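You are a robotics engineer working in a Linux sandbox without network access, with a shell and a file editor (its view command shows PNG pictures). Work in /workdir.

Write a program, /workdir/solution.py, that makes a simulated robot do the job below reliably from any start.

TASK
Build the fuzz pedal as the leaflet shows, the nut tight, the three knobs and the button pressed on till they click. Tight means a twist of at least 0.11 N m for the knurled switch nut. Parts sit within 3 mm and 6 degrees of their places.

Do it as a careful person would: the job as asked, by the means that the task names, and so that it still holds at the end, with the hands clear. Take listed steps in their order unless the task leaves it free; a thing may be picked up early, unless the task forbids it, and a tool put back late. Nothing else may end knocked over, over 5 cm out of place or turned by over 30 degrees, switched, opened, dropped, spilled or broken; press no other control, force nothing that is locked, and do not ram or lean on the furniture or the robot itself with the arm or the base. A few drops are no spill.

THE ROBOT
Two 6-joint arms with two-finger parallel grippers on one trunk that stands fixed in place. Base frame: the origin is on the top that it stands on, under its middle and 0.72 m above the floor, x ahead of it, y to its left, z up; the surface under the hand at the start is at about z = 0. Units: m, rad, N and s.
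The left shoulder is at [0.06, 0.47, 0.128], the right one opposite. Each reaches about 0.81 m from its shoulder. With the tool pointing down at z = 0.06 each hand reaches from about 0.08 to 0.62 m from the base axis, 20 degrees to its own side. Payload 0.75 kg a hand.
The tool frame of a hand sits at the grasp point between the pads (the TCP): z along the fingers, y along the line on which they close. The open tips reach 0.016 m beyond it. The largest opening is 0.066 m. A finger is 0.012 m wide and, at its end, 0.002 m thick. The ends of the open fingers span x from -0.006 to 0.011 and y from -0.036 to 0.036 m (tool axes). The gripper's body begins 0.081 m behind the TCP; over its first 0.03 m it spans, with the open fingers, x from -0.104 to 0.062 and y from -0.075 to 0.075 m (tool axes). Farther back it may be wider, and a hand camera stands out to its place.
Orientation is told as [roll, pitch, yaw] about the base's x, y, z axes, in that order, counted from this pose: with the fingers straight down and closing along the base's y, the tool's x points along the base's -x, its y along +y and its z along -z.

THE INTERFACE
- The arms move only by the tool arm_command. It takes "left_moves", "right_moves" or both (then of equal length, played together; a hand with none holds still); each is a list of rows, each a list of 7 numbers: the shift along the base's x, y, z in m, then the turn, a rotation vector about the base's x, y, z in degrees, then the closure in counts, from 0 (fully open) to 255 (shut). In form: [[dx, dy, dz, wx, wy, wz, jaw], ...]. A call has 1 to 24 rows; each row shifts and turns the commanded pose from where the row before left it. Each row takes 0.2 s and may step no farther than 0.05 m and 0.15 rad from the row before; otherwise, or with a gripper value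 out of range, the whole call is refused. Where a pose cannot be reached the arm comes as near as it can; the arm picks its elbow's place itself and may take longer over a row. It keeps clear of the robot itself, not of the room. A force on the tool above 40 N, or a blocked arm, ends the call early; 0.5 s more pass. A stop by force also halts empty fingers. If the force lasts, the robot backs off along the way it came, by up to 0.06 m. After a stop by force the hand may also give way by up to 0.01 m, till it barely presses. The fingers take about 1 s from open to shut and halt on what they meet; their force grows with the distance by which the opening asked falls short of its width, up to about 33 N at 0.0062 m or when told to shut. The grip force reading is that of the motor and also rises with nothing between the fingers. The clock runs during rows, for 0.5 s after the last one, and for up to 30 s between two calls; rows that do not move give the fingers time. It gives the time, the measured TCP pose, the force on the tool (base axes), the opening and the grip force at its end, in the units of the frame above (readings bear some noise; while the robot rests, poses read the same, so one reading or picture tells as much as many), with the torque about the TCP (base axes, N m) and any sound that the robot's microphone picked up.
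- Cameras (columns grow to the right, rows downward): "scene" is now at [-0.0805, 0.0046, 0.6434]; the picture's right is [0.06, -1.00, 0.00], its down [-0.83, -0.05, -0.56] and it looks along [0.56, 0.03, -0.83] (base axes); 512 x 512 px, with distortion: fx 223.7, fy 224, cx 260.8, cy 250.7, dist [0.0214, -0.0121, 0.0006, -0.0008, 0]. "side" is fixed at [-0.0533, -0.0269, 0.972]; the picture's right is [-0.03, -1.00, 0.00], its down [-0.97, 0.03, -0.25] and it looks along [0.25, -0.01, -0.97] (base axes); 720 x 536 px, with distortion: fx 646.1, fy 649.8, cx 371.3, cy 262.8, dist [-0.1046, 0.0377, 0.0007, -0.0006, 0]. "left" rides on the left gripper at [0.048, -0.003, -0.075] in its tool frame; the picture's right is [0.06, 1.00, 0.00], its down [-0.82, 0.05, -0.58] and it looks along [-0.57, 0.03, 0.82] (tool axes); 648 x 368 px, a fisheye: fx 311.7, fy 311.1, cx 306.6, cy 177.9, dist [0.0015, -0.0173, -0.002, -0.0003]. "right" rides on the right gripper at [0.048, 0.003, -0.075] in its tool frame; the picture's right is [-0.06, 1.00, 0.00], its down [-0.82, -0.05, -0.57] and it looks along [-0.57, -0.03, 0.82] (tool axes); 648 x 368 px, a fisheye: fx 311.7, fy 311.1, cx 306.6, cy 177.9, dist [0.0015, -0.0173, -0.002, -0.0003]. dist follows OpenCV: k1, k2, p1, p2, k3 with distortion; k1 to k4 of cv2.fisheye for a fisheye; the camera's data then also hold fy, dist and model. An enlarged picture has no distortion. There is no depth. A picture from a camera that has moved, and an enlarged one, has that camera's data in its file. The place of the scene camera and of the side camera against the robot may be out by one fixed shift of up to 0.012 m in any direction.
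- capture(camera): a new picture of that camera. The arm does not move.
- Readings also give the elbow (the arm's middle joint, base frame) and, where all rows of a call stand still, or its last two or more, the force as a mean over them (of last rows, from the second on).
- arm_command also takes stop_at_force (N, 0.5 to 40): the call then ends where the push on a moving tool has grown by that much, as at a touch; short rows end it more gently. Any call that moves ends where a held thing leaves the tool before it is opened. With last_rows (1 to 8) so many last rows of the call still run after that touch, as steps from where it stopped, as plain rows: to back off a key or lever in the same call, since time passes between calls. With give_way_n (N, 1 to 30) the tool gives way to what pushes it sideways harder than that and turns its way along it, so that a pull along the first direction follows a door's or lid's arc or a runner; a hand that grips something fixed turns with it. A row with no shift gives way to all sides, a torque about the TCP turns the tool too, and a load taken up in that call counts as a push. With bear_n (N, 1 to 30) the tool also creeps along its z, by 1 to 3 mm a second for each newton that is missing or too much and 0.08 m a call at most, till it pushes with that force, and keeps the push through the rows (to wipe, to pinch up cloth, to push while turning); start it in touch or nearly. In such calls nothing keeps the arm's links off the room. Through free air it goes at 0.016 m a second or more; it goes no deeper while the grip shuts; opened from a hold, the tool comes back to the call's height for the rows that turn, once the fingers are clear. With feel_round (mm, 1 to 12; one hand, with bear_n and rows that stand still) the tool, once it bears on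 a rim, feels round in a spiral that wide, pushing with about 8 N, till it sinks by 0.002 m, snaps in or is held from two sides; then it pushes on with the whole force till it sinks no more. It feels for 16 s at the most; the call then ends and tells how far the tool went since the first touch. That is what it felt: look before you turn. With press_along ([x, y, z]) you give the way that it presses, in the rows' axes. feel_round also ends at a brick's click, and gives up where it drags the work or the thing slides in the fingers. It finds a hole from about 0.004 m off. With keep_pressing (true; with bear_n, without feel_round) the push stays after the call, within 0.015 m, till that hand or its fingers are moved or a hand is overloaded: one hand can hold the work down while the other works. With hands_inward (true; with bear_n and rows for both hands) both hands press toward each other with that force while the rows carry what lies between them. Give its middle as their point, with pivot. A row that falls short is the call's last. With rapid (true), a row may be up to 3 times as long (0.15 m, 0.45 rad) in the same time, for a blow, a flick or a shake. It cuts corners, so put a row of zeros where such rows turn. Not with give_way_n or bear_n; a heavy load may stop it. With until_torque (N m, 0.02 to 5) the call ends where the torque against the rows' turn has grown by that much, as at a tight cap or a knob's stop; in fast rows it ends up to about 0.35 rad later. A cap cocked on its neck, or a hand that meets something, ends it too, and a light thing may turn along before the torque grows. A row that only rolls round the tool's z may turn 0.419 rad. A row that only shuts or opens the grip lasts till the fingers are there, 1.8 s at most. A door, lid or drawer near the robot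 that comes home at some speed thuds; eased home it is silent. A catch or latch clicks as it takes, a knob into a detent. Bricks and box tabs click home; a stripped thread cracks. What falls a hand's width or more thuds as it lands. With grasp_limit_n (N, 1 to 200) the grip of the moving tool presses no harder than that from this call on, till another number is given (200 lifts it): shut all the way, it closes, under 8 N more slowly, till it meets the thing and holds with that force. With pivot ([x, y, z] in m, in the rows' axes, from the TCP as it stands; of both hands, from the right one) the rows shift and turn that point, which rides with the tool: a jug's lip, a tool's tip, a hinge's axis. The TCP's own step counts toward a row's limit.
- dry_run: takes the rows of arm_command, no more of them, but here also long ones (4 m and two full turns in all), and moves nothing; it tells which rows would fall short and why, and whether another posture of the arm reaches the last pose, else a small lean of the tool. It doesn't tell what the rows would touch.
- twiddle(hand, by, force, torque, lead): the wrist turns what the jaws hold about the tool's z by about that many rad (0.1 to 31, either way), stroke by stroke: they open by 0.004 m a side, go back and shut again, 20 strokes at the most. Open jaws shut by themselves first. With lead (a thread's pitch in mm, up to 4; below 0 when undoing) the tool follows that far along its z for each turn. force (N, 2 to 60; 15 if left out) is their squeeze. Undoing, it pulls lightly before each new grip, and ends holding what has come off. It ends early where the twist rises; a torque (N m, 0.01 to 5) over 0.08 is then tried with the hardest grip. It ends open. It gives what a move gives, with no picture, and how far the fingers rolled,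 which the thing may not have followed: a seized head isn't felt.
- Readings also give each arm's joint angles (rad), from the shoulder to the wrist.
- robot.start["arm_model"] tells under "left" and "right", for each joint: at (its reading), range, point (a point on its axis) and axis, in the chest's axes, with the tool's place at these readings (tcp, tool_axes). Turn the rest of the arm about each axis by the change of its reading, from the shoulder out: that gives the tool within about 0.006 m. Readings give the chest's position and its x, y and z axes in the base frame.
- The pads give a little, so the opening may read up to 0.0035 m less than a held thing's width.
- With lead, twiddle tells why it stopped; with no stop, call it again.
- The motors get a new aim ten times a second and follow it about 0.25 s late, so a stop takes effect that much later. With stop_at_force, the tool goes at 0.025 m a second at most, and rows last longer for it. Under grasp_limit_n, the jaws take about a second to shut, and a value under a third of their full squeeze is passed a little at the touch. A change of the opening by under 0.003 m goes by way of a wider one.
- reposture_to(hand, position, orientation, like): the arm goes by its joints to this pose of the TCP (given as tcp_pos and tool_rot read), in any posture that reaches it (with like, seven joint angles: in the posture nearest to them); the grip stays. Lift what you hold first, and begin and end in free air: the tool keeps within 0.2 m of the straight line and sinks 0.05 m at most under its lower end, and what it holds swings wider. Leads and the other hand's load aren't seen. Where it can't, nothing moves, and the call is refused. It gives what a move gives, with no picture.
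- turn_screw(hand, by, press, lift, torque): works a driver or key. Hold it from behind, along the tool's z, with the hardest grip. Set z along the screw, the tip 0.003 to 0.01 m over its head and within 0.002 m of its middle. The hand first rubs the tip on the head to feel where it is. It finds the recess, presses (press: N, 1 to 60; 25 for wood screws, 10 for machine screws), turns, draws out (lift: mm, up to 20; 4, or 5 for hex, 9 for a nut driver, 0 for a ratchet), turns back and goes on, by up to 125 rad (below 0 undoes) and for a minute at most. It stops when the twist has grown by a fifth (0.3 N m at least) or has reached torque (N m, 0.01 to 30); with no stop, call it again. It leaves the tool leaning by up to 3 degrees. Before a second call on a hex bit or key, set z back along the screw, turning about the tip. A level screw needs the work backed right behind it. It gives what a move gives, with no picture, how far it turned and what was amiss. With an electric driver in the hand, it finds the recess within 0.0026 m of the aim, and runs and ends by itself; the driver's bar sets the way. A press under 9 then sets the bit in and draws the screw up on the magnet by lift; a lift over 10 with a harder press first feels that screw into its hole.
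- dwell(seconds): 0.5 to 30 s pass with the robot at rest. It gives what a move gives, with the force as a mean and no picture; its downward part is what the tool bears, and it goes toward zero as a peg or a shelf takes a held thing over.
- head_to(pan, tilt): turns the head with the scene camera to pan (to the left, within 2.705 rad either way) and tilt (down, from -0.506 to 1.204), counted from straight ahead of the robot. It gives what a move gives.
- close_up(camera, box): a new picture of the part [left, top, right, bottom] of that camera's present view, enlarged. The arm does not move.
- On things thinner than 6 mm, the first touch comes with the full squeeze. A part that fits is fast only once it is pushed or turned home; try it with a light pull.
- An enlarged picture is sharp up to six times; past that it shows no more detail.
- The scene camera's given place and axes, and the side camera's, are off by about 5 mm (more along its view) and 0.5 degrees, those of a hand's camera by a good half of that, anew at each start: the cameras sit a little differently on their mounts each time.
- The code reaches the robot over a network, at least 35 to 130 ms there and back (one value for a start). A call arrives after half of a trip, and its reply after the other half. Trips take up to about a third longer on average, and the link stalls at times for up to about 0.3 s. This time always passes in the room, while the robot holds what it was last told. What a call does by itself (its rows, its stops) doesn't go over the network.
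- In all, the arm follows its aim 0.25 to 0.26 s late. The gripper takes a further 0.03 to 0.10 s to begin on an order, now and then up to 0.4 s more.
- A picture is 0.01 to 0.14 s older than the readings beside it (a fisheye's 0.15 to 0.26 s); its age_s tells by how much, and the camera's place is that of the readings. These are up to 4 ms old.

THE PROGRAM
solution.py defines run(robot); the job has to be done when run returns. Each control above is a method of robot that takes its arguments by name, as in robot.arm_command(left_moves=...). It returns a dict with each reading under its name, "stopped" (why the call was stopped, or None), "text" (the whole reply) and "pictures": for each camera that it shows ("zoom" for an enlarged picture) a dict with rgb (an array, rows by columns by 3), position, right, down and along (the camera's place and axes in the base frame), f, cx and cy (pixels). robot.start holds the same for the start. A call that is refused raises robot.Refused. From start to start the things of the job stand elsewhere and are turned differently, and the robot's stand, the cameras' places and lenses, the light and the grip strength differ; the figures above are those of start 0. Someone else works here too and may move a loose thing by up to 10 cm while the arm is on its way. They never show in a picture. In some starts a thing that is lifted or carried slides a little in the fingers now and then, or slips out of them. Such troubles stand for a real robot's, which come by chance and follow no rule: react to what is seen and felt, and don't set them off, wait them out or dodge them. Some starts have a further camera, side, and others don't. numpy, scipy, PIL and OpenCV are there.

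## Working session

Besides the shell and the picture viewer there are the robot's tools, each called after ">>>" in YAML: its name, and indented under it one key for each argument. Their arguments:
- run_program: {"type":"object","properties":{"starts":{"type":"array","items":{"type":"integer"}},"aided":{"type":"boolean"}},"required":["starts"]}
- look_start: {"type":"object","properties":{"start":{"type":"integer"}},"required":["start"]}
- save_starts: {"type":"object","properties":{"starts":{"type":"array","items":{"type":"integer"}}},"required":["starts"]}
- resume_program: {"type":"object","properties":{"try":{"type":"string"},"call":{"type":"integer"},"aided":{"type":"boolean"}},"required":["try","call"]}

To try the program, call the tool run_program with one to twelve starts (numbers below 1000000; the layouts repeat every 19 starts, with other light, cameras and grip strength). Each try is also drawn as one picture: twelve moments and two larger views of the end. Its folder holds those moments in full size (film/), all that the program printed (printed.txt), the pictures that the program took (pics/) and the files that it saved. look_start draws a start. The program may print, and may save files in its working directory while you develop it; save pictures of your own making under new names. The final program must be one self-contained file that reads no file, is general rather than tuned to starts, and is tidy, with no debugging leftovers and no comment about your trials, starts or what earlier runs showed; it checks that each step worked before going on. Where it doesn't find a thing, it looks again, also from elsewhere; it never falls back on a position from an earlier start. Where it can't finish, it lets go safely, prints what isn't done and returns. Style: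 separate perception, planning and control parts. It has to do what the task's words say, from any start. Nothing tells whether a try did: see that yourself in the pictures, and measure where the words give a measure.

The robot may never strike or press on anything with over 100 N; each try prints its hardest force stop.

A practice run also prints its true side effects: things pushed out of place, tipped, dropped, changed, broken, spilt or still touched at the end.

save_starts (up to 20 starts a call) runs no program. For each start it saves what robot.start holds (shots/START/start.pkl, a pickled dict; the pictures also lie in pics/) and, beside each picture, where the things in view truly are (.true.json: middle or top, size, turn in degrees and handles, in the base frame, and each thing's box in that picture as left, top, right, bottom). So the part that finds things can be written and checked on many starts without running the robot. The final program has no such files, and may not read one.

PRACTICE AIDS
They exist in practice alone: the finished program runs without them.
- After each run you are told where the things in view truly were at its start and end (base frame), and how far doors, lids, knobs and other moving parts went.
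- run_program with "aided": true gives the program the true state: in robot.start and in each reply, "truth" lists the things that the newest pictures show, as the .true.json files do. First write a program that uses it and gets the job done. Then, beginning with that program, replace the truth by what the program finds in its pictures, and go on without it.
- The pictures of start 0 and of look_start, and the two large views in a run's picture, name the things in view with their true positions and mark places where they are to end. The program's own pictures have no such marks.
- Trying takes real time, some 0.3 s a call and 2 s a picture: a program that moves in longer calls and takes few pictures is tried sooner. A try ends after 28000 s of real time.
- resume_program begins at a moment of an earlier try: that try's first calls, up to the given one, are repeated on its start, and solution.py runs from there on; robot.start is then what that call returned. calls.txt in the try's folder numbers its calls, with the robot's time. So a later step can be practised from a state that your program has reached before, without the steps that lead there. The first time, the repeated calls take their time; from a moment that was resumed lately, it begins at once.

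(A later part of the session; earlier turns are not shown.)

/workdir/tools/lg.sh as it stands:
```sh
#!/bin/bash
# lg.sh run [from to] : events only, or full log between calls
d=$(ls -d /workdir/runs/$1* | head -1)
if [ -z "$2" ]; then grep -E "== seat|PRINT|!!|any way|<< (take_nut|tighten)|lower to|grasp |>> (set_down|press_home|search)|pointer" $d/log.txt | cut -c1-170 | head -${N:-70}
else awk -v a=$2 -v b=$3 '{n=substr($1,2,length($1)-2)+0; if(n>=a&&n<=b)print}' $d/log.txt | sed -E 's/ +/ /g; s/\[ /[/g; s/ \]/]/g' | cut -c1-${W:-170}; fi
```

```bash
cd /workdir && W=190 tools/lg.sh 042_start54 548 720 | grep -v "^\[[0-9]*\] t=" | head -150
```

```text
[552] mic 0.32 median 0.12 [493. -119.] true [0.48, -0.12, 0.287] 1.9s
[552] survey base [7 0 0] battery [8 0 -2] board [7 0 -1] shell [7 0 -1] washer [7 0 -1] nut MISSING red [6 -1 0] cream [6 0 0] blue [5 0 0] button [5 0 -1] 2.0s
[552] == step nut t=969
[552] >> get_bearings
[554] fit shell 0.85 195 chi 1 f377 innov [13.5 -0.2 -3.3 1.2 -2.6 1.9] sd [18.6 18.4 12.1 2.8 2.8 5.2] 0.3s
[555] fit switch 0.48 12 chi 23 f1428 innov [-1.4 -1.1 0.3 -2.1 1.3 -0.6] sd [1.3 0.6 0.7 0.4 0.3 1.7] 0.1s
[558] fit shell 0.84 175 chi 3 f425 innov [7.8 11.9 5.3 0.9 -1.9 1.9] sd [15.6 15.8 11.5 2.8 2.3 3.4] 0.6s
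[559] fit switch 0.33 17 chi 44 f1741 innov [-2.4 -2.7 1.5 -1.1 3.6 -0.1] sd [1.3 0.6 0.7 0.3 0.6 1.7] 0.1s
[568] survey base [7 2 0] battery [8 2 -2] board [7 2 -1] shell [7 3 -1] washer [6 3 -1] nut [11 3 -9] red [6 1 0] cream [6 2 0] blue [5 2 0] button [5 2 -1] 2.9s
[568] == step nut t=991
[568] >> pick nut
[568] grasp nut ('left', 'cost 2.7 open 35 z in part', array([0., 0., -1.]), 'cam side', array([-0.9, 0.5])) 4.3s
[570] >> recognise nut
[571] level nut 0.75 108 merit 79 tilt 1
[571] fit nut 0.59 86 chi 8 f1359 innov [-3.6 0.1 11.6 3.4 5.1 -0.] sd [6.1 5.3 4.2 8. 8. 4.3] 0.6s
[571] << recognise True
[571] == step nut t=1006
[571] >> screw_nut
[572] >> take_nut
[573] roll -2.57 Tz 0.05 nut 278.0 base 148.0 [0.176, 0.002, 0.029]
[574] fit shell 0.91 123 chi 2 f509 innov [-1.2 -1.8 0.3 -0.2 -0.4 0.5] sd [2.8 2.5 1.5 0.6 0.5 1.5] 0.2s
[575] fit switch 0.91 20 chi 1 f1702 innov [0.4 -0.2 -0.4 0.1 -0.1 0.2] sd [1.3 0.6 0.5 0.3 0.3 1.7] 0.1s
[576] fit nut 0.71 110 chi 1 f1671 innov [-0.6 0.5 0.2 -0.9 -0.8 0.2] sd [1.5 1.8 1.5 1.6 1.6 6.7] 0.3s
[579] fit nut 0.74 111 chi 0 f1720 innov [0.2 0.1 0.1 0.1 -0.1 0.] sd [0.8 1.4 1.1 1.6 1.6 6.9] 0.2s
[582] << take_nut 5.73
[583] roll 5.4 Tz 0.07 nut 331.0 base 147.0 [0.176, 0.0, 0.029]
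[586] >> take_nut
[587] roll -5.39 Tz 0.04 nut 330.0 base 148.0 [0.176, 0.001, 0.029]
[588] fit shell 0.95 112 chi 1 f504 innov [-0.6 0.4 0.4 -0.1 -0.3 0.3] sd [1.7 1.7 1.1 0.3 0.4 1.1] 0.1s
[589] fit switch 0.91 19 chi 1 f1735 innov [0.3 0. -0.4 0.1 -0.1 0.1] sd [1.2 0.5 0.5 0.2 0.3 1.7] 0.1s
[590] fit nut 0.73 109 chi 1 f1710 innov [-0.1 -0.3 -0.8 -0.1 0. 0.] sd [0.7 0.8 1.3 1.5 1.5 7.1] 0.2s
[592] fit nut 0.74 110 chi 0 f1729 innov [0.3 0.2 -0.1 0.1 0. 0.] sd [0.7 1.1 0.9 1.5 1.5 7.2] 0.1s
[596] << take_nut 4.8
[597] push 2.5
[597] roll 5.4 Tz -0.03 nut 22.0 base 148.0 [0.176, 0.001, 0.029]
[600] >> take_nut
[601] roll -5.39 Tz 0.01 nut 22.0 base 148.0 [0.175, 0.002, 0.029]
[602] fit shell 0.94 109 chi 1 f485 innov [0.8 -0.5 0.4 -0. -0.1 0.7] sd [1.7 1.7 1. 0.3 0.3 1.1] 0.2s
[603] fit switch 0.91 21 chi 1 f1745 innov [0.2 -0.2 -0.4 0.1 -0. 0.1] sd [1.2 0.5 0.5 0.2 0.3 1.7] 0.1s
[604] fit nut 0.75 111 chi 0 f1718 innov [-0.2 -0.2 -0.4 -0.3 -0.2 0.] sd [0.7 0.7 1.3 1.5 1.5 7.4] 0.2s
[606] fit nut 0.73 108 chi 0 f1733 innov [0.1 0.1 -0.2 0.1 0.2 0.] sd [0.7 1.2 0.8 1.5 1.5 7.5] 0.2s
[609] << take_nut 4.18
[610] roll 5.4 Tz 0.1 nut 73.0 base 147.0 [0.176, 0.0, 0.029]
[613] >> take_nut
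[614] roll -5.4 Tz 0.0 nut 72.0 base 148.0 [0.175, 0.001, 0.029]
[615] fit shell 0.96 110 chi 1 f497 innov [-0.1 0.8 0.3 -0.1 -0.1 -0.8] sd [1.7 1.6 1. 0.3 0.3 1.1] 0.2s
[616] fit switch 0.93 22 chi 0 f1748 innov [-0. -0. -0.3 -0. -0. -0.1] sd [1.2 0.5 0.5 0.2 0.2 1.7] 0.1s
[617] fit nut 0.72 106 chi 1 f1720 innov [-0. -0.1 -1. -0. -0.2 0.] sd [0.7 0.8 1.3 1.5 1.5 7.7] 0.3s
[620] fit nut 0.75 110 chi 0 f1731 innov [0.3 0.1 -0.1 0.1 0.1 0.] sd [0.8 1.2 0.9 1.5 1.5 7.8] 0.1s
[622] << take_nut 3.18
[623] roll 5.4 Tz 0.09 nut 130.0 base 147.0 [0.175, 0.0, 0.029]
[626] >> take_nut
[627] roll -5.39 Tz -0.01 nut 130.0 base 147.0 [0.175, 0.0, 0.029]
[628] fit shell 0.96 114 chi 1 f500 innov [-0.5 0.6 0.2 -0.1 -0.1 -0.4] sd [1.7 1.6 1. 0.3 0.3 1.1] 0.2s
[629] fit switch 0.92 22 chi 0 f1745 innov [0. 0. -0.3 0. -0.1 -0.1] sd [1.2 0.5 0.5 0.2 0.2 1.7] 0.1s
[630] fit nut 0.71 106 chi 0 f1716 innov [-0.1 -0.1 -0.8 -0.1 0.3 0.] sd [0.7 0.8 1.3 1.5 1.5 8.] 0.2s
[633] fit nut 0.74 108 chi 0 f1737 innov [0.2 0.1 -0.1 0.2 -0.5 0.] sd [0.9 1.1 1. 1.5 1.6 8.1] 0.3s
[635] << take_nut 2.43
[636] push 5.2
[636] roll 5.4 Tz -0.01 nut 179.0 base 146.0 [0.176, -0.002, 0.029]
[639] >> take_nut
[640] roll -5.39 Tz 0.03 nut 179.0 base 146.0 [0.176, -0.002, 0.029]
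[641] fit shell 0.95 109 chi 5 f507 innov [-0.8 1.2 0.1 -0.3 0. -1.9] sd [1.7 1.6 1. 0.3 0.3 1.1] 0.3s
[642] fit switch 0.93 24 chi 2 f1754 innov [-0.5 0.4 -0.2 -0.1 -0.1 -0.3] sd [1.3 0.5 0.5 0.2 0.2 1.7] 0.1s
[643] fit nut 0.72 107 chi 1 f1727 innov [0. -0.3 -1.1 -0.1 0.6 0.] sd [0.7 0.7 1.3 1.5 1.5 8.2] 0.2s
[646] fit nut 0.70 102 chi 0 f1735 innov [0.7 -0.1 -0. -0. -0.1 0.] sd [0.9 1.1 0.9 1.5 1.5 8.4] 0.3s
[648] push 2.1
[648] << take_nut 1.38
[649] roll 5.4 Tz -0.05 nut 231.0 base 146.0 [0.176, -0.001, 0.029]
[652] >> take_nut
[653] roll -5.39 Tz 0.06 nut 230.0 base 147.0 [0.175, 0.0, 0.029]
[654] fit shell 0.94 117 chi 4 f483 innov [1.1 -1.1 0.4 -0. -0.1 1.9] sd [1.7 1.6 1. 0.3 0.3 1.1] 0.1s
[655] fit switch 0.92 25 chi 0 f1729 innov [0.2 -0.1 -0.2 -0. 0. 0.1] sd [1.3 0.5 0.5 0.2 0.2 1.7] 0.1s
[656] fit nut 0.70 104 chi 0 f1708 innov [-0.3 0. -0.6 -0.2 -0.1 0.] sd [0.7 0.7 1.3 1.5 1.5 8.5] 0.2s
[658] fit nut 0.74 109 chi 1 f1727 innov [0.3 0.5 -0.3 0.1 0.1 0.] sd [0.8 1.2 0.9 1.6 1.5 8.6] 0.1s
[660] << take_nut 0.61
[660] >> tighten
[661] push 13.8
[662] push 11.1
[662] roll 0.3 Tz 0.02 nut 212.0 base 147.0 [0.175, 0.0, 0.029]
[663] push 18.0
[663] roll 0.3 Tz -0.04 nut 194.0 base 147.0 [0.175, 0.0, 0.029]
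[664] push 16.5
[664] roll 0.3 Tz -0.05 nut 176.0 base 147.0 [0.175, 0.0, 0.029]
[665] push 15.8
[665] roll 0.3 Tz -0.04 nut 159.0 base 147.0 [0.175, 0.0, 0.029]
[666] push 11.9
[666] roll 0.3 Tz 0.04 nut 142.0 base 147.0 [0.175, 0.0, 0.029]
[667] push 18.1
[667] roll 0.3 Tz 0.03 nut 124.0 base 147.0 [0.175, 0.0, 0.029]
[668] push 15.5
[668] roll 0.3 Tz -0.04 nut 107.0 base 147.0 [0.175, 0.0, 0.029]
[669] push 14.8
[669] roll 0.3 Tz 0.07 nut 90.0 base 147.0 [0.175, 0.0, 0.029]
[670] push 18.1
[670] roll 0.3 Tz 0.08 nut 73.0 base 147.0 [0.175, 0.0, 0.029]
[671] push 16.7
[671] roll 0.3 Tz 0.06 nut 56.0 base 147.0 [0.175, 0.0, 0.029]
[672] push 11.6
[672] roll 0.3 Tz 0.11 nut 39.0 base 147.0 [0.175, 0.0, 0.029]
[673] push 11.1
[673] roll 0.3 Tz 0.13 nut 21.0 base 147.0 [0.175, 0.0, 0.029]
[674] push 11.7
[674] roll 0.3 Tz 0.12 nut 4.0 base 147.0 [0.175, 0.0, 0.029]
[675] push 11.2
[675] roll 0.3 Tz 0.19 nut 347.0 base 147.0 [0.175, 0.0, 0.029]
[676] fit shell 0.88 92 chi 0 f510 innov [0.4 1.5 -0.3 -0.6 -0.1 -1.5] sd [4.3 4.3 4.1 2. 2. 8.] 0.2s
[676] turn of shell 1.5
[677] push 4.2
[677] << tighten 4200.0
[677] == seat fast False 4.2 way 0.71 bear 16 true [0.4 -0.1 0.5 0. 0. -13.] tilt 0
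[680] >> take_nut
[681] roll -4.18 Tz 0.08 nut 347.0 base 147.0 [0.175, 0.0, 0.029]
[682] fit shell 0.94 107 chi 0 f490 innov [0.3 -0.4 0.2 -0.1 0. -0.6] sd [1.7 1.7 1. 0.3 0.3 1.1] 0.3s
[683] fit switch 0.91 25 chi 1 f1748 innov [0.4 0. -0.4 0. -0.1 0.2] sd [1.3 0.5 0.5 0.2 0.2 1.8] 0.1s
[684] fit nut 0.70 103 chi 0 f1729 innov [-0.2 -0.3 -0.3 -0.2 -0.3 0.] sd [0.7 0.7 1.3 1.5 1.5 8.8] 0.2s
[687] fit nut 0.69 84 chi 0 f1743 innov [0.2 -0.1 -0.3 -0. -0.2 -0.] sd [0.8 1.1 0.9 1.5 1.5 8.9] 0.3s
[691] << take_nut 0.03
[691] >> tighten
[692] push 14.2
[693] push 16.2
[693] roll 0.3 Tz -0.05 nut 329.0 base 147.0 [0.175, 0.0, 0.029]
[694] push 15.1
[694] roll 0.3 Tz -0.05 nut 312.0 base 147.0 [0.175, 0.0, 0.029]
[695] push 15.5
[695] roll 0.3 Tz 0.0 nut 295.0 base 147.0 [0.175, 0.0, 0.029]
[696] push 13.0
[696] roll 0.3 Tz 0.06 nut 279.0 base 147.0 [0.175, 0.0, 0.029]
[697] push 10.8
[697] roll 0.3 Tz 0.01 nut 266.0 base 146.0 [0.175, 0.0, 0.029]
[698] push 17.2
[698] roll 0.3 Tz 0.06 nut 250.0 base 146.0 [0.175, 0.0, 0.029]
[699] push 15.9
[699] roll 0.3 Tz 0.17 nut 233.0 base 146.0 [0.175, 0.0, 0.029]
[700] push 13.2
[700] roll 0.3 Tz 0.05 nut 221.0 base 146.0 [0.175, 0.0, 0.029]
[701] push 18.5
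[701] roll 0.3 Tz 0.43 nut 221.0 base 146.0 [0.175, 0.0, 0.029]
[702] fit shell 0.60 61 chi 15 f478 innov [-0.7 0.6 2.7 3.7 7.1 -2.2] sd [4.3 4.3 4.1 2. 2. 8.] 0.4s
[702] turn of shell 2.2
[703] push 17.7
[703] roll 0.3 Tz 0.38 nut 218.0 base 146.0 [0.175, 0.0, 0.029]
[704] << tighten 3000.0
[704] == seat fast False 3.0 way 0.05 bear 16 true [-0.3 0.2 0.5 0. 0. -143.] tilt 0
[707] >> take_nut
[708] roll -2.98 Tz 0.02 nut 218.0 base 145.0 [0.175, 0.0, 0.029]
[709] fit shell 0.94 112 chi 4 f485 innov [-0.3 0. 0.5 -0.1 0.2 -2.3] sd [1.7 1.7 1. 0.3 0.3 1.1] 0.3s
[710] fit switch 0.84 24 chi 1 f1712 innov [0.4 -0.2 -0.3 -0. -0.1 0.2] sd [1.3 0.5 0.5 0.2 0.2 1.8] 0.1s
[711] fit nut 0.66 97 chi 1 f1690 innov [-0.1 -0.3 0.3 -1.2 0.2 0.] sd [0.7 0.7 1.3 1.5 1.6 9.] 0.2s
[714] fit nut 0.65 91 chi 0 f1741 innov [0.2 -0.3 0. -0.1 0.1 -0.] sd [1. 1.2 1. 1.5 1.6 9.1] 0.2s
```

```bash
cd /workdir && W=190 tools/lg.sh 042_start54 730 900 | grep -v "^\[[0-9]*\] t=\|push \|roll " | head -170
```

```text
[730] >> take_nut
[732] fit shell 0.94 120 chi 2 f469 innov [0.3 -0.5 -0.2 -0.1 -0.2 -1.5] sd [1.7 1.7 1. 0.3 0.3 1.1] 0.3s
[733] fit switch 0.90 26 chi 0 f1735 innov [0.1 0.1 -0.3 0.1 -0.1 0.1] sd [1.3 0.5 0.5 0.2 0.2 1.8] 0.1s
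[734] fit nut 0.72 106 chi 0 f1714 innov [0.1 -0.2 0. 0.3 -0.2 -0.] sd [0.7 0.7 1.3 1.5 1.5 9.3] 0.2s
[737] fit nut 0.68 96 chi 0 f1739 innov [0.1 0.1 0.3 0.1 -0.4 -0.] sd [1. 1.3 1.1 1.6 1.5 9.4] 0.3s
[741] << take_nut 0.03
[741] >> tighten
[745] << tighten 600.0
[745] == seat fast True 0.6 way -0.67 bear 16 true [0.2 -0.4 0.5 0. 0. 164.] tilt 0
[748] >> take_nut
[750] fit shell 0.93 106 chi 1 f485 innov [0.5 -0.1 -0.1 -0.1 -0.2 -1.] sd [1.7 1.6 1. 0.2 0.3 1.1] 0.1s
[751] fit switch 0.69 27 chi 3 f1750 innov [-0.2 0.2 0.7 -0.2 0.1 -0.] sd [1.3 0.4 0.5 0.2 0.2 1.8] 0.1s
[752] fit nut 0.72 92 chi 0 f1729 innov [-0.1 0.2 -0.4 0.7 0.4 0.] sd [0.7 0.7 1.3 1.5 1.5 9.5] 0.1s
[755] fit nut 0.70 70 chi 1 f1735 innov [0.4 0.9 -0.6 0.6 0. -0.] sd [0.9 1.2 1. 1.6 1.6 9.6] 0.1s
[757] << take_nut -0.51
[757] >> tighten
[761] fit shell 0.94 68 chi 0 f550 innov [0. -0.9 -0.3 0.1 -0.2 -0.7] sd [4.2 4.2 4.1 2. 2. 8.] 0.2s
[761] turn of shell 0.7
[763] << tighten 900.0
[763] == seat fast True 0.9 way -0.77 bear 16 true [-0.5 -0.2 0.5 0. 0. 159.] tilt 0
[768] fit shell 0.98 99 chi 4 f732 innov [1.8 -0.9 -0.2 -0. -0. -1.8] sd [1.8 1.7 1. 0.3 0.3 1.1] 0.3s
[769] fit switch 0.80 31 chi 1 f1690 innov [-0.1 0.2 0.7 0.1 0.1 0.] sd [1.3 0.5 0.5 0.2 0.2 1.8] 0.1s
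[769] == step red t=1258
[769] >> pick red
[769] grasp red ('right', 'cost 0.2 open 31 z in part', array([0., 0., -1.]), 'cam side', array([-0.3, -1.])) 1.0s
[771] >> recognise red
[772] level red 0.84 82 merit 70 tilt 1
[772] fit red 0.84 83 chi 0 f1465 innov [-0.5 2.4 0.3 1. 0.5 -0.] sd [5.3 5.4 4.2 8. 8. 4.2] 1.3s
[772] colour red red
[772] pointer [2.25, 1.85]
[772] << recognise True
[772] grasp red ('right', 'cost 0.0 open 31 z in part', array([0., 0., -1.]), 'cam side', array([-0.4, -0.9])) 0.6s
[774] fit red 0.87 124 chi 1 f1641 innov [-1.1 0.2 0.1 -0.2 0. 0.2] sd [1.5 1.6 1.1 0.4 0.4 6.6] 0.2s
[777] fit red 0.85 121 chi 0 f1714 innov [0. 0.4 -0.3 0. 0. 0.3] sd [1.2 1.3 1. 1.5 1.5 1.6] 0.3s
[780] == step red t=1281
[780] >> deliver red
[781] fit red 0.80 99 chi 1 f1748 innov [0. 1.1 -0.6 0.4 -0. -0.3] sd [1.3 1.3 1.2 3.4 3.4 3.4] 0.5s
[781] >> insert red
[783] !! DROP red from z 98 [0.129, -0.088, 0.008] tilt 0
[783] !! trouble Trouble('the right hand was dropped')
[783] PRINT the right hand was dropped
[783] >> recover
[784] PRINT the red knob has left the fingers
[795] survey base [11 2 0] battery [11 1 -2] board [10 2 -1] shell [11 1 -1] washer [11 2 -1] nut [11 2 -1] red [8 1 0] cream [9 2 0] blue [7 2 0] button [8 2 -1] 2.4s
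[795] == step red t=1293
[795] >> pick red
[795] grasp red ('right', 'cost 0.0 open 31 z in part', array([0., 0., -1.]), 'cam side', array([-0.3, -1.])) 2.3s
[796] >> recognise red
[797] level red 0.85 83 merit 71 tilt 1
[797] fit red 0.85 83 chi 0 f1522 innov [0.2 1.6 -0.1 0.8 0.4 0.] sd [4.9 4.7 4.2 8. 8. 4.2] 1.2s
[797] colour red red
[797] pointer [2.39, 1.81]
[797] << recognise True
[797] grasp red ('right', 'cost 0.0 open 31 z in part', array([0., 0., -1.]), 'cam side', array([-0.2, -1.])) 1.8s
[799] fit red 0.88 126 chi 1 f1637 innov [-0.5 0.5 -0. -0.2 -0. 0.6] sd [1.2 1.6 1.2 0.4 0.3 6.5] 0.3s
[802] fit red 0.87 123 chi 0 f1718 innov [-0.1 0.4 -0. 0.1 0. 0.1] sd [1.1 1.4 1.1 1.5 1.5 1.6] 0.4s
[805] == step red t=1319
[805] >> deliver red
[806] fit red 0.85 104 chi 1 f1739 innov [-0.1 1.1 -0.3 0.3 -0. 0.1] sd [1.2 1.3 1.2 3.4 3.4 3.4] 0.5s
[806] >> insert red
[808] fit shell 0.74 106 chi 17 f672 innov [1.3 1.4 1.3 1.3 -1.5 0.2] sd [2.6 2.5 1.5 0.4 0.5 1.3] 0.3s
[809] fit board 0.59 32 chi 28 f1476 innov [-4.5 4.8 -0.8 -0.3 0. 0.4] sd [2.3 1.1 0.6 0.2 0.2 2.] 0.2s
[810] fit red 0.82 101 chi 0 f1731 innov [-0. -0. -0.1 0. 0. 0.1] sd [0.5 0.5 0.6 1.5 1.5 1.6] 0.3s
[811] lower from [0.3 -0.8 16.4 0.2 0.2 -0.2]
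[812] lower to 15.0 [-0.5 -0.1 14.2 0.3 -0.1 -0.1]
[813] fit shell 0.71 82 chi 40 f645 innov [1.6 1.2 0.5 0.7 -2.6 0.5] sd [1.6 1.8 1.1 0.3 0.3 1.1] 0.2s
[814] fit board 0.75 40 chi 2 f1171 innov [0.5 0.5 -0.2 -0.3 0.1 -0.3] sd [0.6 0.6 0.5 0.2 0.2 0.5] 0.2s
[815] fit red 0.81 99 chi 0 f1731 innov [0. -0. -0.1 0. 0. -0.2] sd [0.5 0.5 0.6 1.5 1.5 1.6] 0.3s
[817] lined up red True [0.3 -0.3 14.4 0.5 0. 0.] true [-4.3 3.6 16. 0. 0. -1.] tilt 2
[817] lower from [0.3 -0.3 14.4 0.5 0. 0.]
[819] lower to HELD 4.0 [1. -1.3 8.7 -0.4 -0.2 0.1]
[821] fit red 0.56 65 chi 33 f1731 innov [0.8 1.3 0.4 0.3 -6. 5.1] sd [0.5 0.5 0.6 1.5 1.5 1.6] 0.3s
[823] fit shell 0.71 83 chi 10 f707 innov [0.7 0. 0.3 -0.3 1.1 -0.8] sd [1.7 2. 1.2 0.3 0.3 1.1] 0.1s
[824] fit board 0.69 66 chi 14 f1292 innov [-2. 0.3 1.1 0.6 0.2 0.1] sd [0.6 0.6 0.5 0.2 0.2 0.4] 0.1s
[825] fit red 0.86 109 chi 69 f1725 innov [0.2 -2.8 0.5 -10.5 -0.8 -0.2] sd [0.5 0.5 0.6 1.5 1.5 1.6] 0.3s
[826] fit red 0.85 107 chi 3 f1339 innov [0.2 -2.8 0.6 -10.6 -0.7 -0.2] sd [3. 3. 3. 8. 8. 8.] 0.7s
[827] lower from [-0.7 -1. 23.3 -0.8 0.2 -0.3]
[831] lower to 15.0 [0.2 0.1 15.4 -0.1 -0.2 0.1]
[832] fit shell 0.73 64 chi 86 f613 innov [1.1 0.4 -2.3 -3.4 0.6 -0.6] sd [1.8 1.9 1.1 0.3 0.4 1.1] 0.2s
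[833] fit shell 0.76 66 chi 65 f474 innov [1. 0.3 -2.2 -3.2 0.6 -0.6] sd [6.2 6.2 1.1 0.3 0.4 6.] 0.6s
[834] fit shell 0.76 65 chi 2 f528 innov [2.1 0.2 -3.2 -3.6 -1.4 -0.5] sd [4.3 4.3 4.2 4. 4. 4.] 0.4s
[835] fit board 0.82 41 chi 4 f1236 innov [-0.5 -0.9 -0.3 -0. -0.4 0.6] sd [0.8 0.6 0.9 0.2 1.5 0.5] 0.3s
[836] fit red 0.82 103 chi 0 f1737 innov [0. 0. 0.1 0.1 0. 0.2] sd [0.5 0.5 0.6 1.5 1.5 1.6] 0.2s
[841] lined up red True [-0.4 -1.8 14.8 -0.1 0.2 0.] true [-5.7 4. 10. 0. 0. 0.] tilt 3
[841] lower from [-0.4 -1.8 14.8 -0.1 0.2 0.]
[842] lower to HELD 4.0 [-0.2 -2.3 14.5 -0.4 0.1 0.1]
[844] fit red 0.83 104 chi 23 f1737 innov [0.5 -1.1 0.2 -5.8 -2.8 1.9] sd [0.5 0.5 0.6 1.5 1.5 1.5] 0.3s
[846] fit shell 0.56 45 chi 11 f621 innov [-1. 0.1 3.5 -0.6 -0. -0.7] sd [1.8 2. 1.3 0.4 1. 1.1] 0.2s
[847] fit board 0.79 45 chi 10 f1228 innov [-0.7 -0.3 -1.6 -0.5 -0.6 0.6] sd [0.6 0.5 0.6 0.2 0.3 0.4] 0.1s
[848] fit red 0.89 110 chi 0 f1741 innov [0. -0. 0. -0.2 -0.1 0.] sd [0.5 0.5 0.6 1.5 1.5 1.5] 0.3s
[849] lower from [-3. -3.3 20.3 -0.3 -0.2 0.1]
[852] lower to 15.0 [-0.4 -1.4 14.3 0. 0.1 0.1]
[853] fit shell 0.58 42 chi 2 f572 innov [1.5 -0.4 -0.2 0.4 -0.5 -0.2] sd [1.5 1.8 1.1 0.3 0.3 1.1] 0.1s
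[854] fit board 0.78 30 chi 4 f1227 innov [0.7 -0.3 -1. -0.5 0. 0.2] sd [0.5 0.5 0.5 0.2 0.2 0.4] 0.1s
[855] fit red 0.83 104 chi 0 f1741 innov [-0. -0. -0. -0. 0.1 0.] sd [0.5 0.5 0.6 1.5 1.5 1.5] 0.1s
[856] lined up red True [-0.5 -1. 15.1 0. 0. 0.1] true [-5.5 5.4 12. 0. 0. 0.] tilt 4
[856] lower from [-0.5 -1. 15.1 0. 0. 0.1]
[858] lower to HELD 4.0 [-0.2 -1.2 13.5 -0.1 -0. 0.1]
[860] fit red 0.82 100 chi 3 f1741 innov [0.1 -0.4 0.1 -2.2 -0.6 0.8] sd [0.5 0.5 0.6 1.5 1.5 1.5] 0.1s
[860] lower from [3.3 -2.4 13.2 -2.4 -0.4 0.1]
[863] lower to HELD -8.0 [3.3 -2.9 13.3 -0.2 -0. -0.2]
[864] fit red 0.83 101 chi 0 f1739 innov [0. -0.1 0.1 -0.4 0. 0.1] sd [0.5 0.5 0.6 1.5 1.6 1.6] 0.1s
[866] fit shell 0.86 68 chi 52 f603 innov [0.4 -1. 0.2 2.7 1. 0.2] sd [1.6 1.8 1. 0.3 0.3 1.1] 0.1s
[867] fit shell 0.88 70 chi 36 f470 innov [0.4 -0.9 0.2 2.6 1.1 0.2] sd [6.1 6.2 1. 0.3 0.3 6.] 0.2s
[868] fit board 0.79 48 chi 47 f1432 innov [-2.4 0.3 -0.5 -0.2 2.8 -0.4] sd [0.6 0.5 0.5 0.2 0.3 0.5] 0.1s
[869] fit red 0.85 102 chi 0 f1739 innov [0. -0. 0. -0.1 -0.1 -0.] sd [0.5 0.5 0.6 1.5 1.6 1.6] 0.2s
[870] lower from [1.3 0.9 14.6 0.8 0.3 0.1]
[870] lower to 15.0 [1.3 0.9 14.6 0.8 0.3 0.1]
[871] fit shell 0.85 61 chi 16 f576 innov [-0.5 3.6 -0.4 1.7 -0.6 0.] sd [1.4 1.5 0.9 0.3 0.3 1.1] 0.1s
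[872] fit board 0.15 1 chi 13 f1344 innov [1.2 -1.9 0.2 0.2 0.1 -0.] sd [0.6 0.6 0.5 0.2 0.3 0.5] 0.1s
[873] fit red 0.84 101 chi 0 f1739 innov [0. 0.1 0. 0.2 -0. 0.] sd [0.5 0.5 0.6 1.5 1.6 1.6] 0.1s
[875] lined up red True [0.7 -0.3 13.5 0.6 0.3 -0.1] true [-4.4 2.4 11. 0. 0. 0.] tilt 2
[875] lower from [0.7 -0.3 13.5 0.6 0.3 -0.1]
[877] lower to HELD 4.0 [0.5 -0.7 13. -0. -0. 0.1]
[882] fit shell 0.87 87 chi 24 f662 innov [0.4 4.5 0.4 1.8 0.8 -1.9] sd [1.7 1.8 1. 0.3 0.3 1.1] 0.1s
[883] fit board 0.17 1 chi 33 f1509 innov [3.4 -2.2 -0. 0.2 0.2 -0.1] sd [0.7 0.7 0.5 0.2 0.3 0.6] 0.1s
[884] fit red 0.87 107 chi 32 f1613 innov [-0.7 -6.3 1.5 1.4 2. -1.7] sd [1.1 1.3 1. 1.5 1.6 1.6] 0.1s
[884] PRINT the red knob does not sit right; taking it up again
[884] == seat red clicked True [6.2 -3.6 3. 1.1 2.4 -1.7] true [0.4 0.4 1. 0. 0. -1.] tilt 0 False
[884] == step red t=1437
[884] >> pick red
[884] grasp red ('right', 'cost 0.2 open 31 z in part', array([0., 0., -1.]), 'cam side', array([0.3, -0.9])) 0.9s
[886] fit red 0.80 104 chi 4 f1568 innov [-0.6 1.7 1.6 0.5 0.1 0.1] sd [1. 1.5 1.2 0.4 0.5 0.5] 0.1s
[886] grasp red ('right', 'cost 0.2 open 31 z in part', array([0., 0., -1.]), 'cam side', array([0.3, -0.9])) 0.9s
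[888] fit red 0.78 102 chi 9 f1644 innov [0.8 2.4 1.4 0.4 -0.2 0.2] sd [1. 1.3 1. 0.3 0.3 0.4] 0.2s
[891] fit red 0.79 103 chi 6 f1731 innov [0.4 2.1 1. 0.1 -0. 0.5] sd [1. 1.3 1. 1.5 1.5 1.5] 0.2s
[895] == step red t=1454
[895] >> deliver red
[896] fit red 0.72 87 chi 16 f1743 innov [-2.3 2.6 -0.5 6.2 9. 1.3] sd [1.3 1.4 1.3 3.4 3.4 3.4] 0.3s
[896] >> insert red
[898] fit shell 0.31 50 chi 38 f595 innov [-1.7 9.3 -0.5 -0.7 0.1 -0.7] sd [1.8 1.9 1.3 0.4 0.4 1.1] 0.1s
[899] fit shell 0.20 28 chi 47 f486 innov [4.7 0.1 8.6 -1.8 0.2 -11.1] sd [6.2 6.2 1.3 0.4 0.4 6.] 0.3s
[900] fit shell 0.55 91 chi 34 f529 innov [-1.8 12.3 3.9 14.9 -13.3 1.3] sd [4.3 4.3 4.2 4. 4. 4.] 0.3s
```

```bash
cd /workdir && d=runs/042_start54; python3 tools/mont.py a.jpg 2 0.9 $d/ov/808.jpg $d/ov/809.jpg $d/ov/813.jpg $d/ov/814.jpg; ls v/a.jpg; cat tools/mont.py; grep -ah "fit board" runs/04[01]*/log.txt | awk '$0 !~ /xx/' | sed -E 's/ +/ /g' | awk '{print $4,$5,$7}' | sort -k3 -n | tail -20
```

```text
v/a.jpg
import sys, cv2, numpy as np
def mont(files,out,cols=2,scale=1.0,label=True):
    ims=[cv2.imread(f) for f in files]
    ims=[cv2.resize(i,None,fx=scale,fy=scale,interpolation=cv2.INTER_AREA if scale<1 else cv2.INTER_CUBIC) for i in ims]
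    h=max(i.shape[0] for i in ims); w=max(i.shape[1] for i in ims)
    rows=(len(ims)+cols-1)//cols
    M=np.zeros((rows*h,cols*w,3),np.uint8)
    for k,i in enumerate(ims):
        y,x=(k//cols)*h,(k%cols)*w
        M[y:y+i.shape[0],x:x+i.shape[1]]=i
        if label: cv2.putText(M,'/'.join(files[k].split('/')[-1:]),(x+3,y+14),0,0.45,(0,255,255),1)
    cv2.imwrite(out,M)
if __name__=='__main__':
    mont(sys.argv[4:],sys.argv[1],int(sys.argv[2]),float(sys.argv[3]))
0.69 221 17
0.31 4 19
0.69 222 23
0.03 10 28
0.03 10 32
0.72 238 156
0.30 99 1381
0.27 84 1870
0.35 111 1879
0.21 71 1893
0.32 101 1896
0.29 91 1899
0.25 82 1914
0.31 96 1914
0.32 98 1924
0.28 85 1935
0.35 109 1939
0.38 127 1947
0.29 92 1963
0.04 12 87924
```

View /workdir/v/a.jpg

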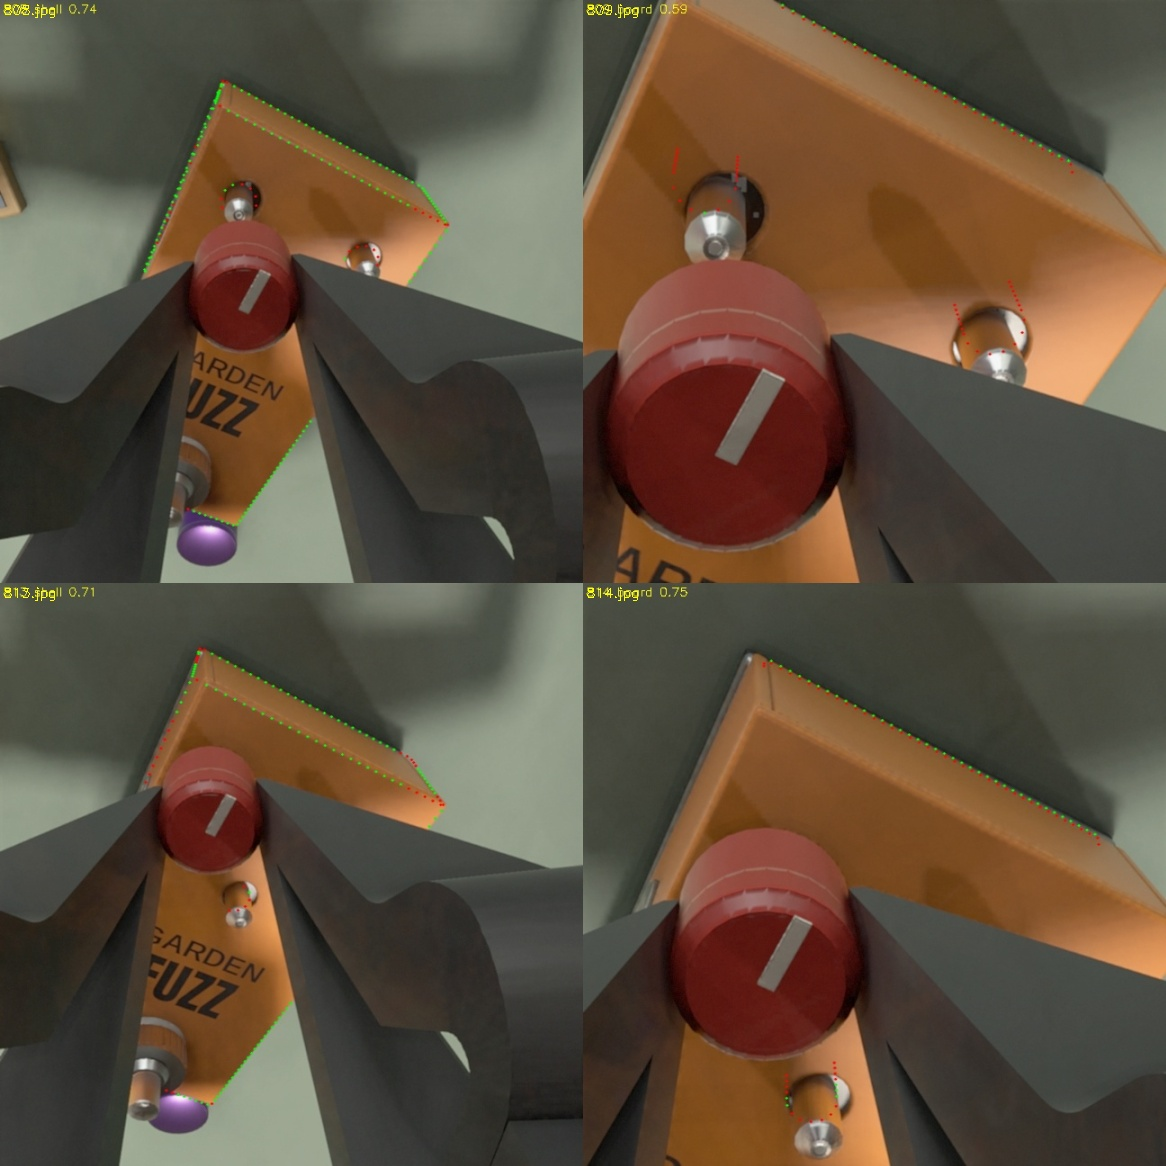

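```bash
cd /workdir && mv a.jpg v/a.jpg
```

```text
(no output)
```

View /workdir/v/a.jpg

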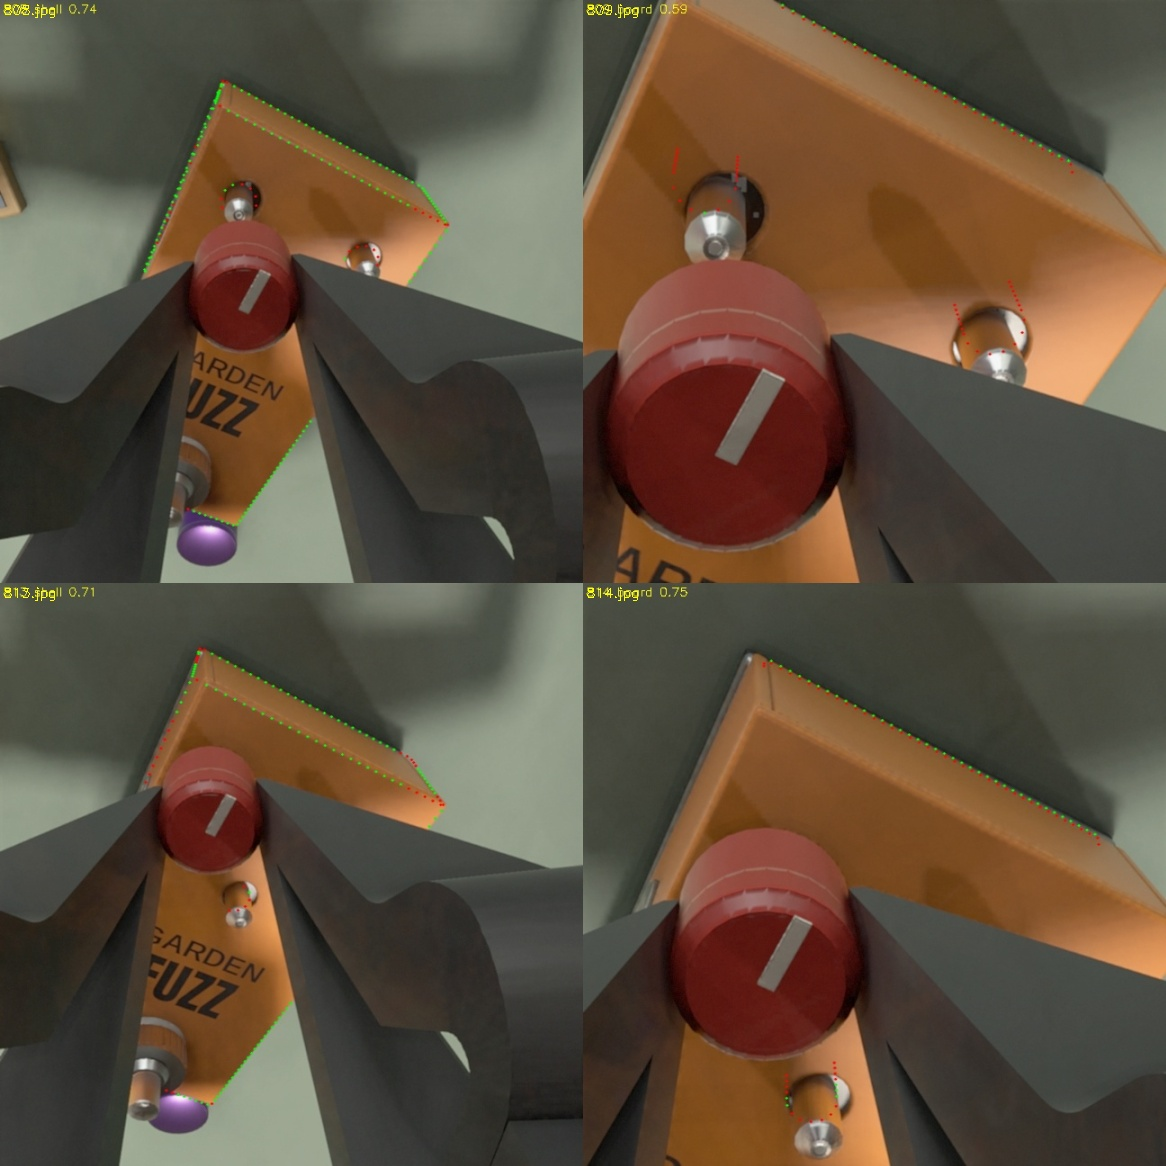

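```bash
cd /workdir && W=170 tools/lg.sh 042_start49 820 870 | grep -v "^\[[0-9]*\] t=\|push \|roll " | head -50; echo; W=170 tools/lg.sh 042_start55 1030 1100 | grep -v "^\[[0-9]*\] t=\|push \|roll " | grep -E "DROP|recog|level|PRINT|any|grasp|seat" | head -40
```

```text
[820] fit button 0.75 89 chi 3 f1486 innov [-0.1 0.6 0.5 2.3 -0. -0.1] sd [1.2 1.3 0.7 1.5 1.6 8.3] 0.1s
[823] == step button t=1259
[823] >> deliver button
[824] fit button 0.82 84 chi 0 f1438 innov [0.6 0.1 -0.1 -0.4 -0.3 0.] sd [1.5 1.5 1.2 3.4 3.4 8.9] 0.2s
[824] >> insert button
[826] fit shell 0.93 100 chi 1 f521 innov [-1.1 0.3 -0.1 0. 0.3 0.3] sd [1.9 1.9 1. 0.3 0.3 1.1] 0.3s
[827] fit button 0.83 85 chi 0 f1725 innov [0. 0. -0.1 0. 0.1 -0.] sd [0.5 0.5 0.6 1.5 1.5 9.1] 0.3s
[829] !! DROP button from z 91 [0.273, -0.065, 0.006] tilt 180
[829] !! trouble Trouble('the right hand was dropped')
[829] PRINT the right hand was dropped
[829] >> recover
[830] PRINT the button has left the fingers
[842] survey base [-1 -3 0] battery [-2 -1 -2] board [-2 -2 -1] shell [-2 -3 -1] washer [-1 -2 0] nut [-2 -2 -1] red [-2 -3 -1] cream [0 -3 -1] blue [-2 -2 -1] button [-1
[842] == step button t=1279
[842] >> pick button
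[842] grasp button ('right', 'cost 1.1 open 38 z in part', array([0., 0., -1.]), 'cam side', array([-0.5, 0.9])) 2.2s
[843] >> recognise button
[844] level button 0.85 80 merit 69 tilt 5
[844] fit button 0.62 70 chi 6 f1271 innov [2.7 -2.9 -3.4 -12. -11.9 0.] sd [5. 4. 4.1 8. 8. 4.] 0.5s
[844] colour button button
[844] << recognise True
[844] grasp button ('right', 'cost 1.4 open 38 z in part', array([0., 0., -1.]), 'cam side', array([-0.5, 0.9])) 2.2s
[846] fit button 0.75 92 chi 10 f1639 innov [-0.1 -0.8 1.6 -4.6 -2. 0.] sd [1.5 1.8 1. 2.4 2.4 6.4] 0.3s
[849] fit button 0.79 83 chi 1 f1461 innov [-0.5 0.3 0.9 0. 0.1 -0.] sd [1.3 1.4 1.2 1.6 1.6 6.6] 0.3s
[852] == step button t=1304
[852] >> deliver button
[853] fit button 0.83 81 chi 1 f1516 innov [0.7 1.3 0.1 0. -0. 0.] sd [1.2 1.3 1.2 3.4 3.4 7.4] 0.6s
[853] >> insert button
[856] fit shell 0.91 90 chi 2 f636 innov [-0.6 1.2 0.2 0.6 0.2 -0.1] sd [1.8 1.9 1. 0.3 0.3 1.1] 0.2s
[857] fit button 0.78 76 chi 0 f1714 innov [-0. -0. -0.1 0. 0.2 0.] sd [0.5 0.5 0.6 1.5 1.5 7.6] 0.2s
[858] lower from [0.4 -0. 15.1 0. -0.3 0.2]
[859] lower to 13.0 [0.6 0.7 12.2 0.2 0.3 -0.3]
[860] fit shell 0.90 97 chi 3 f644 innov [-0.7 0.7 0. 0.7 0.2 -0.1] sd [1.5 1.6 0.9 0.2 0.2 1.1] 0.2s
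[861] fit button 0.81 79 chi 0 f1714 innov [0. -0. -0. 0. 0. -0.] sd [0.5 0.5 0.6 1.5 1.5 7.7] 0.3s
[862] lined up button True [0.8 0. 11.3 0.2 0.1 0.1] true [0.2 -2.7 12. 0. 0. 56.] tilt 180
[862] lower from [0.8 0. 11.3 0.2 0.1 0.1]
[864] lower to HELD 4.0 [0.8 -0.1 7.3 -0.3 -0.1 0.1]
[866] fit button 0.60 67 chi 98 f1714 innov [-2.3 3.1 2.4 -9.9 -1.7 0.1] sd [0.5 0.5 0.6 1.5 1.5 7.9] 0.1s
[867] fit button 0.66 70 chi 4 f1170 innov [-2.2 2.6 2.1 -12.1 -1.8 0.4] sd [3. 3. 3. 8. 8. 11.1] 0.4s
[869] fit shell 0.85 83 chi 6 f697 innov [-0.4 1.7 1.9 0.8 0.5 -0.1] sd [1.6 1.7 1. 0.2 0.2 1.1] 0.1s
[870] fit button 0.62 69 chi 2 f1648 innov [-0.1 0.4 0.4 1.8 0.3 -0.] sd [0.5 0.5 0.6 1.6 1.5 11.2] 0.2s

[1048] !! DROP button from z 72 [0.236, -0.012, 0.006] tilt 180
[1048] PRINT the right hand was dropped
[1049] PRINT the button has left the fingers
[1060] grasp button ('right', 'cost 0.2 open 38 z in part', array([0., 0., -1.]), 'cam side', array([-1., -0.])) 1.1s
[1061] >> recognise button
[1062] level button 0.94 89 merit 84 tilt 2
[1062] << recognise True
[1062] grasp button ('right', 'cost 0.4 open 38 z in part', array([0., 0., -1.]), 'cam side', array([-1. , 0.3])) 1.1s
```

```bash
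cd /workdir && a=runs/042_start49; b=runs/042_start55; python3 tools/mont.py v/a.jpg 4 0.55 $a/ov/820.jpg $a/ov/844.jpg $a/ov/846.jpg $a/ov/857.jpg $b/ov/1062.jpg $(ls $b/ov/106[3-9].jpg | head -2) $(ls $b/ov/10[3-4][0-9].jpg | head -1); tail -5 $b/log.txt | cut -c1-200; cat $b/printed.txt | tail -30
```

```text
[1193] t=1950  r 2 [-0.4 -2.2 -7.4]  p [168.4 -45.8 114.6] F [2.4, 7.3, 1.0] Tz -0.02 w 29.7 0.0  
[1194] t=1951  r 1 [0. 0. 0.]  p [168.4 -45.8 114.6] F [2.4, 7.5, 0.9] Tz 0.01 w 37.8 0.0  
[1195] t=1953  r 8 [-0.7 -0.4 58.2]  p [168.6 -45.8 164.5] F [-0.4, 2.4, -6.8] Tz -0.02 w 37.8 0.1  
[1196] t=1957  r 16 [ 110.5 -382.7   28.9]  p [ 279.9 -427.3  207.9] F [-5.9, -0.4, -4.8] Tz -0.05 w 37.8 0.1  
[1196] PRINT the pedal is built
[54] DROP base [0.129, -0.03, 0.029] 0
[99] the base is not where it was seen
[154] DROP battery [0.273, -0.092, 0.009] 0
[216] DROP board [0.207, 0.071, 0.022] 92
[242] the right hand has no free way
[255] the right hand has no free way
[295] the base is slipping
[390] DROP shell [0.196, 0.083, 0.034] 12
[490] DROP washer [0.161, -0.171, 0.017] 0
[576] DROP nut [0.173, -0.056, 0.046] 0
[828] DROP red [0.372, -0.236, 0.008] 0
[893] DROP cream [0.137, -0.159, 0.016] 0
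[951] DROP blue [0.286, -0.078, 0.008] 90
[1048] DROP button [0.236, -0.012, 0.006] 180
[1113] the button has shifted in the fingers
[1196] the pedal is built
calls 1196 t 1957 real 2915
```

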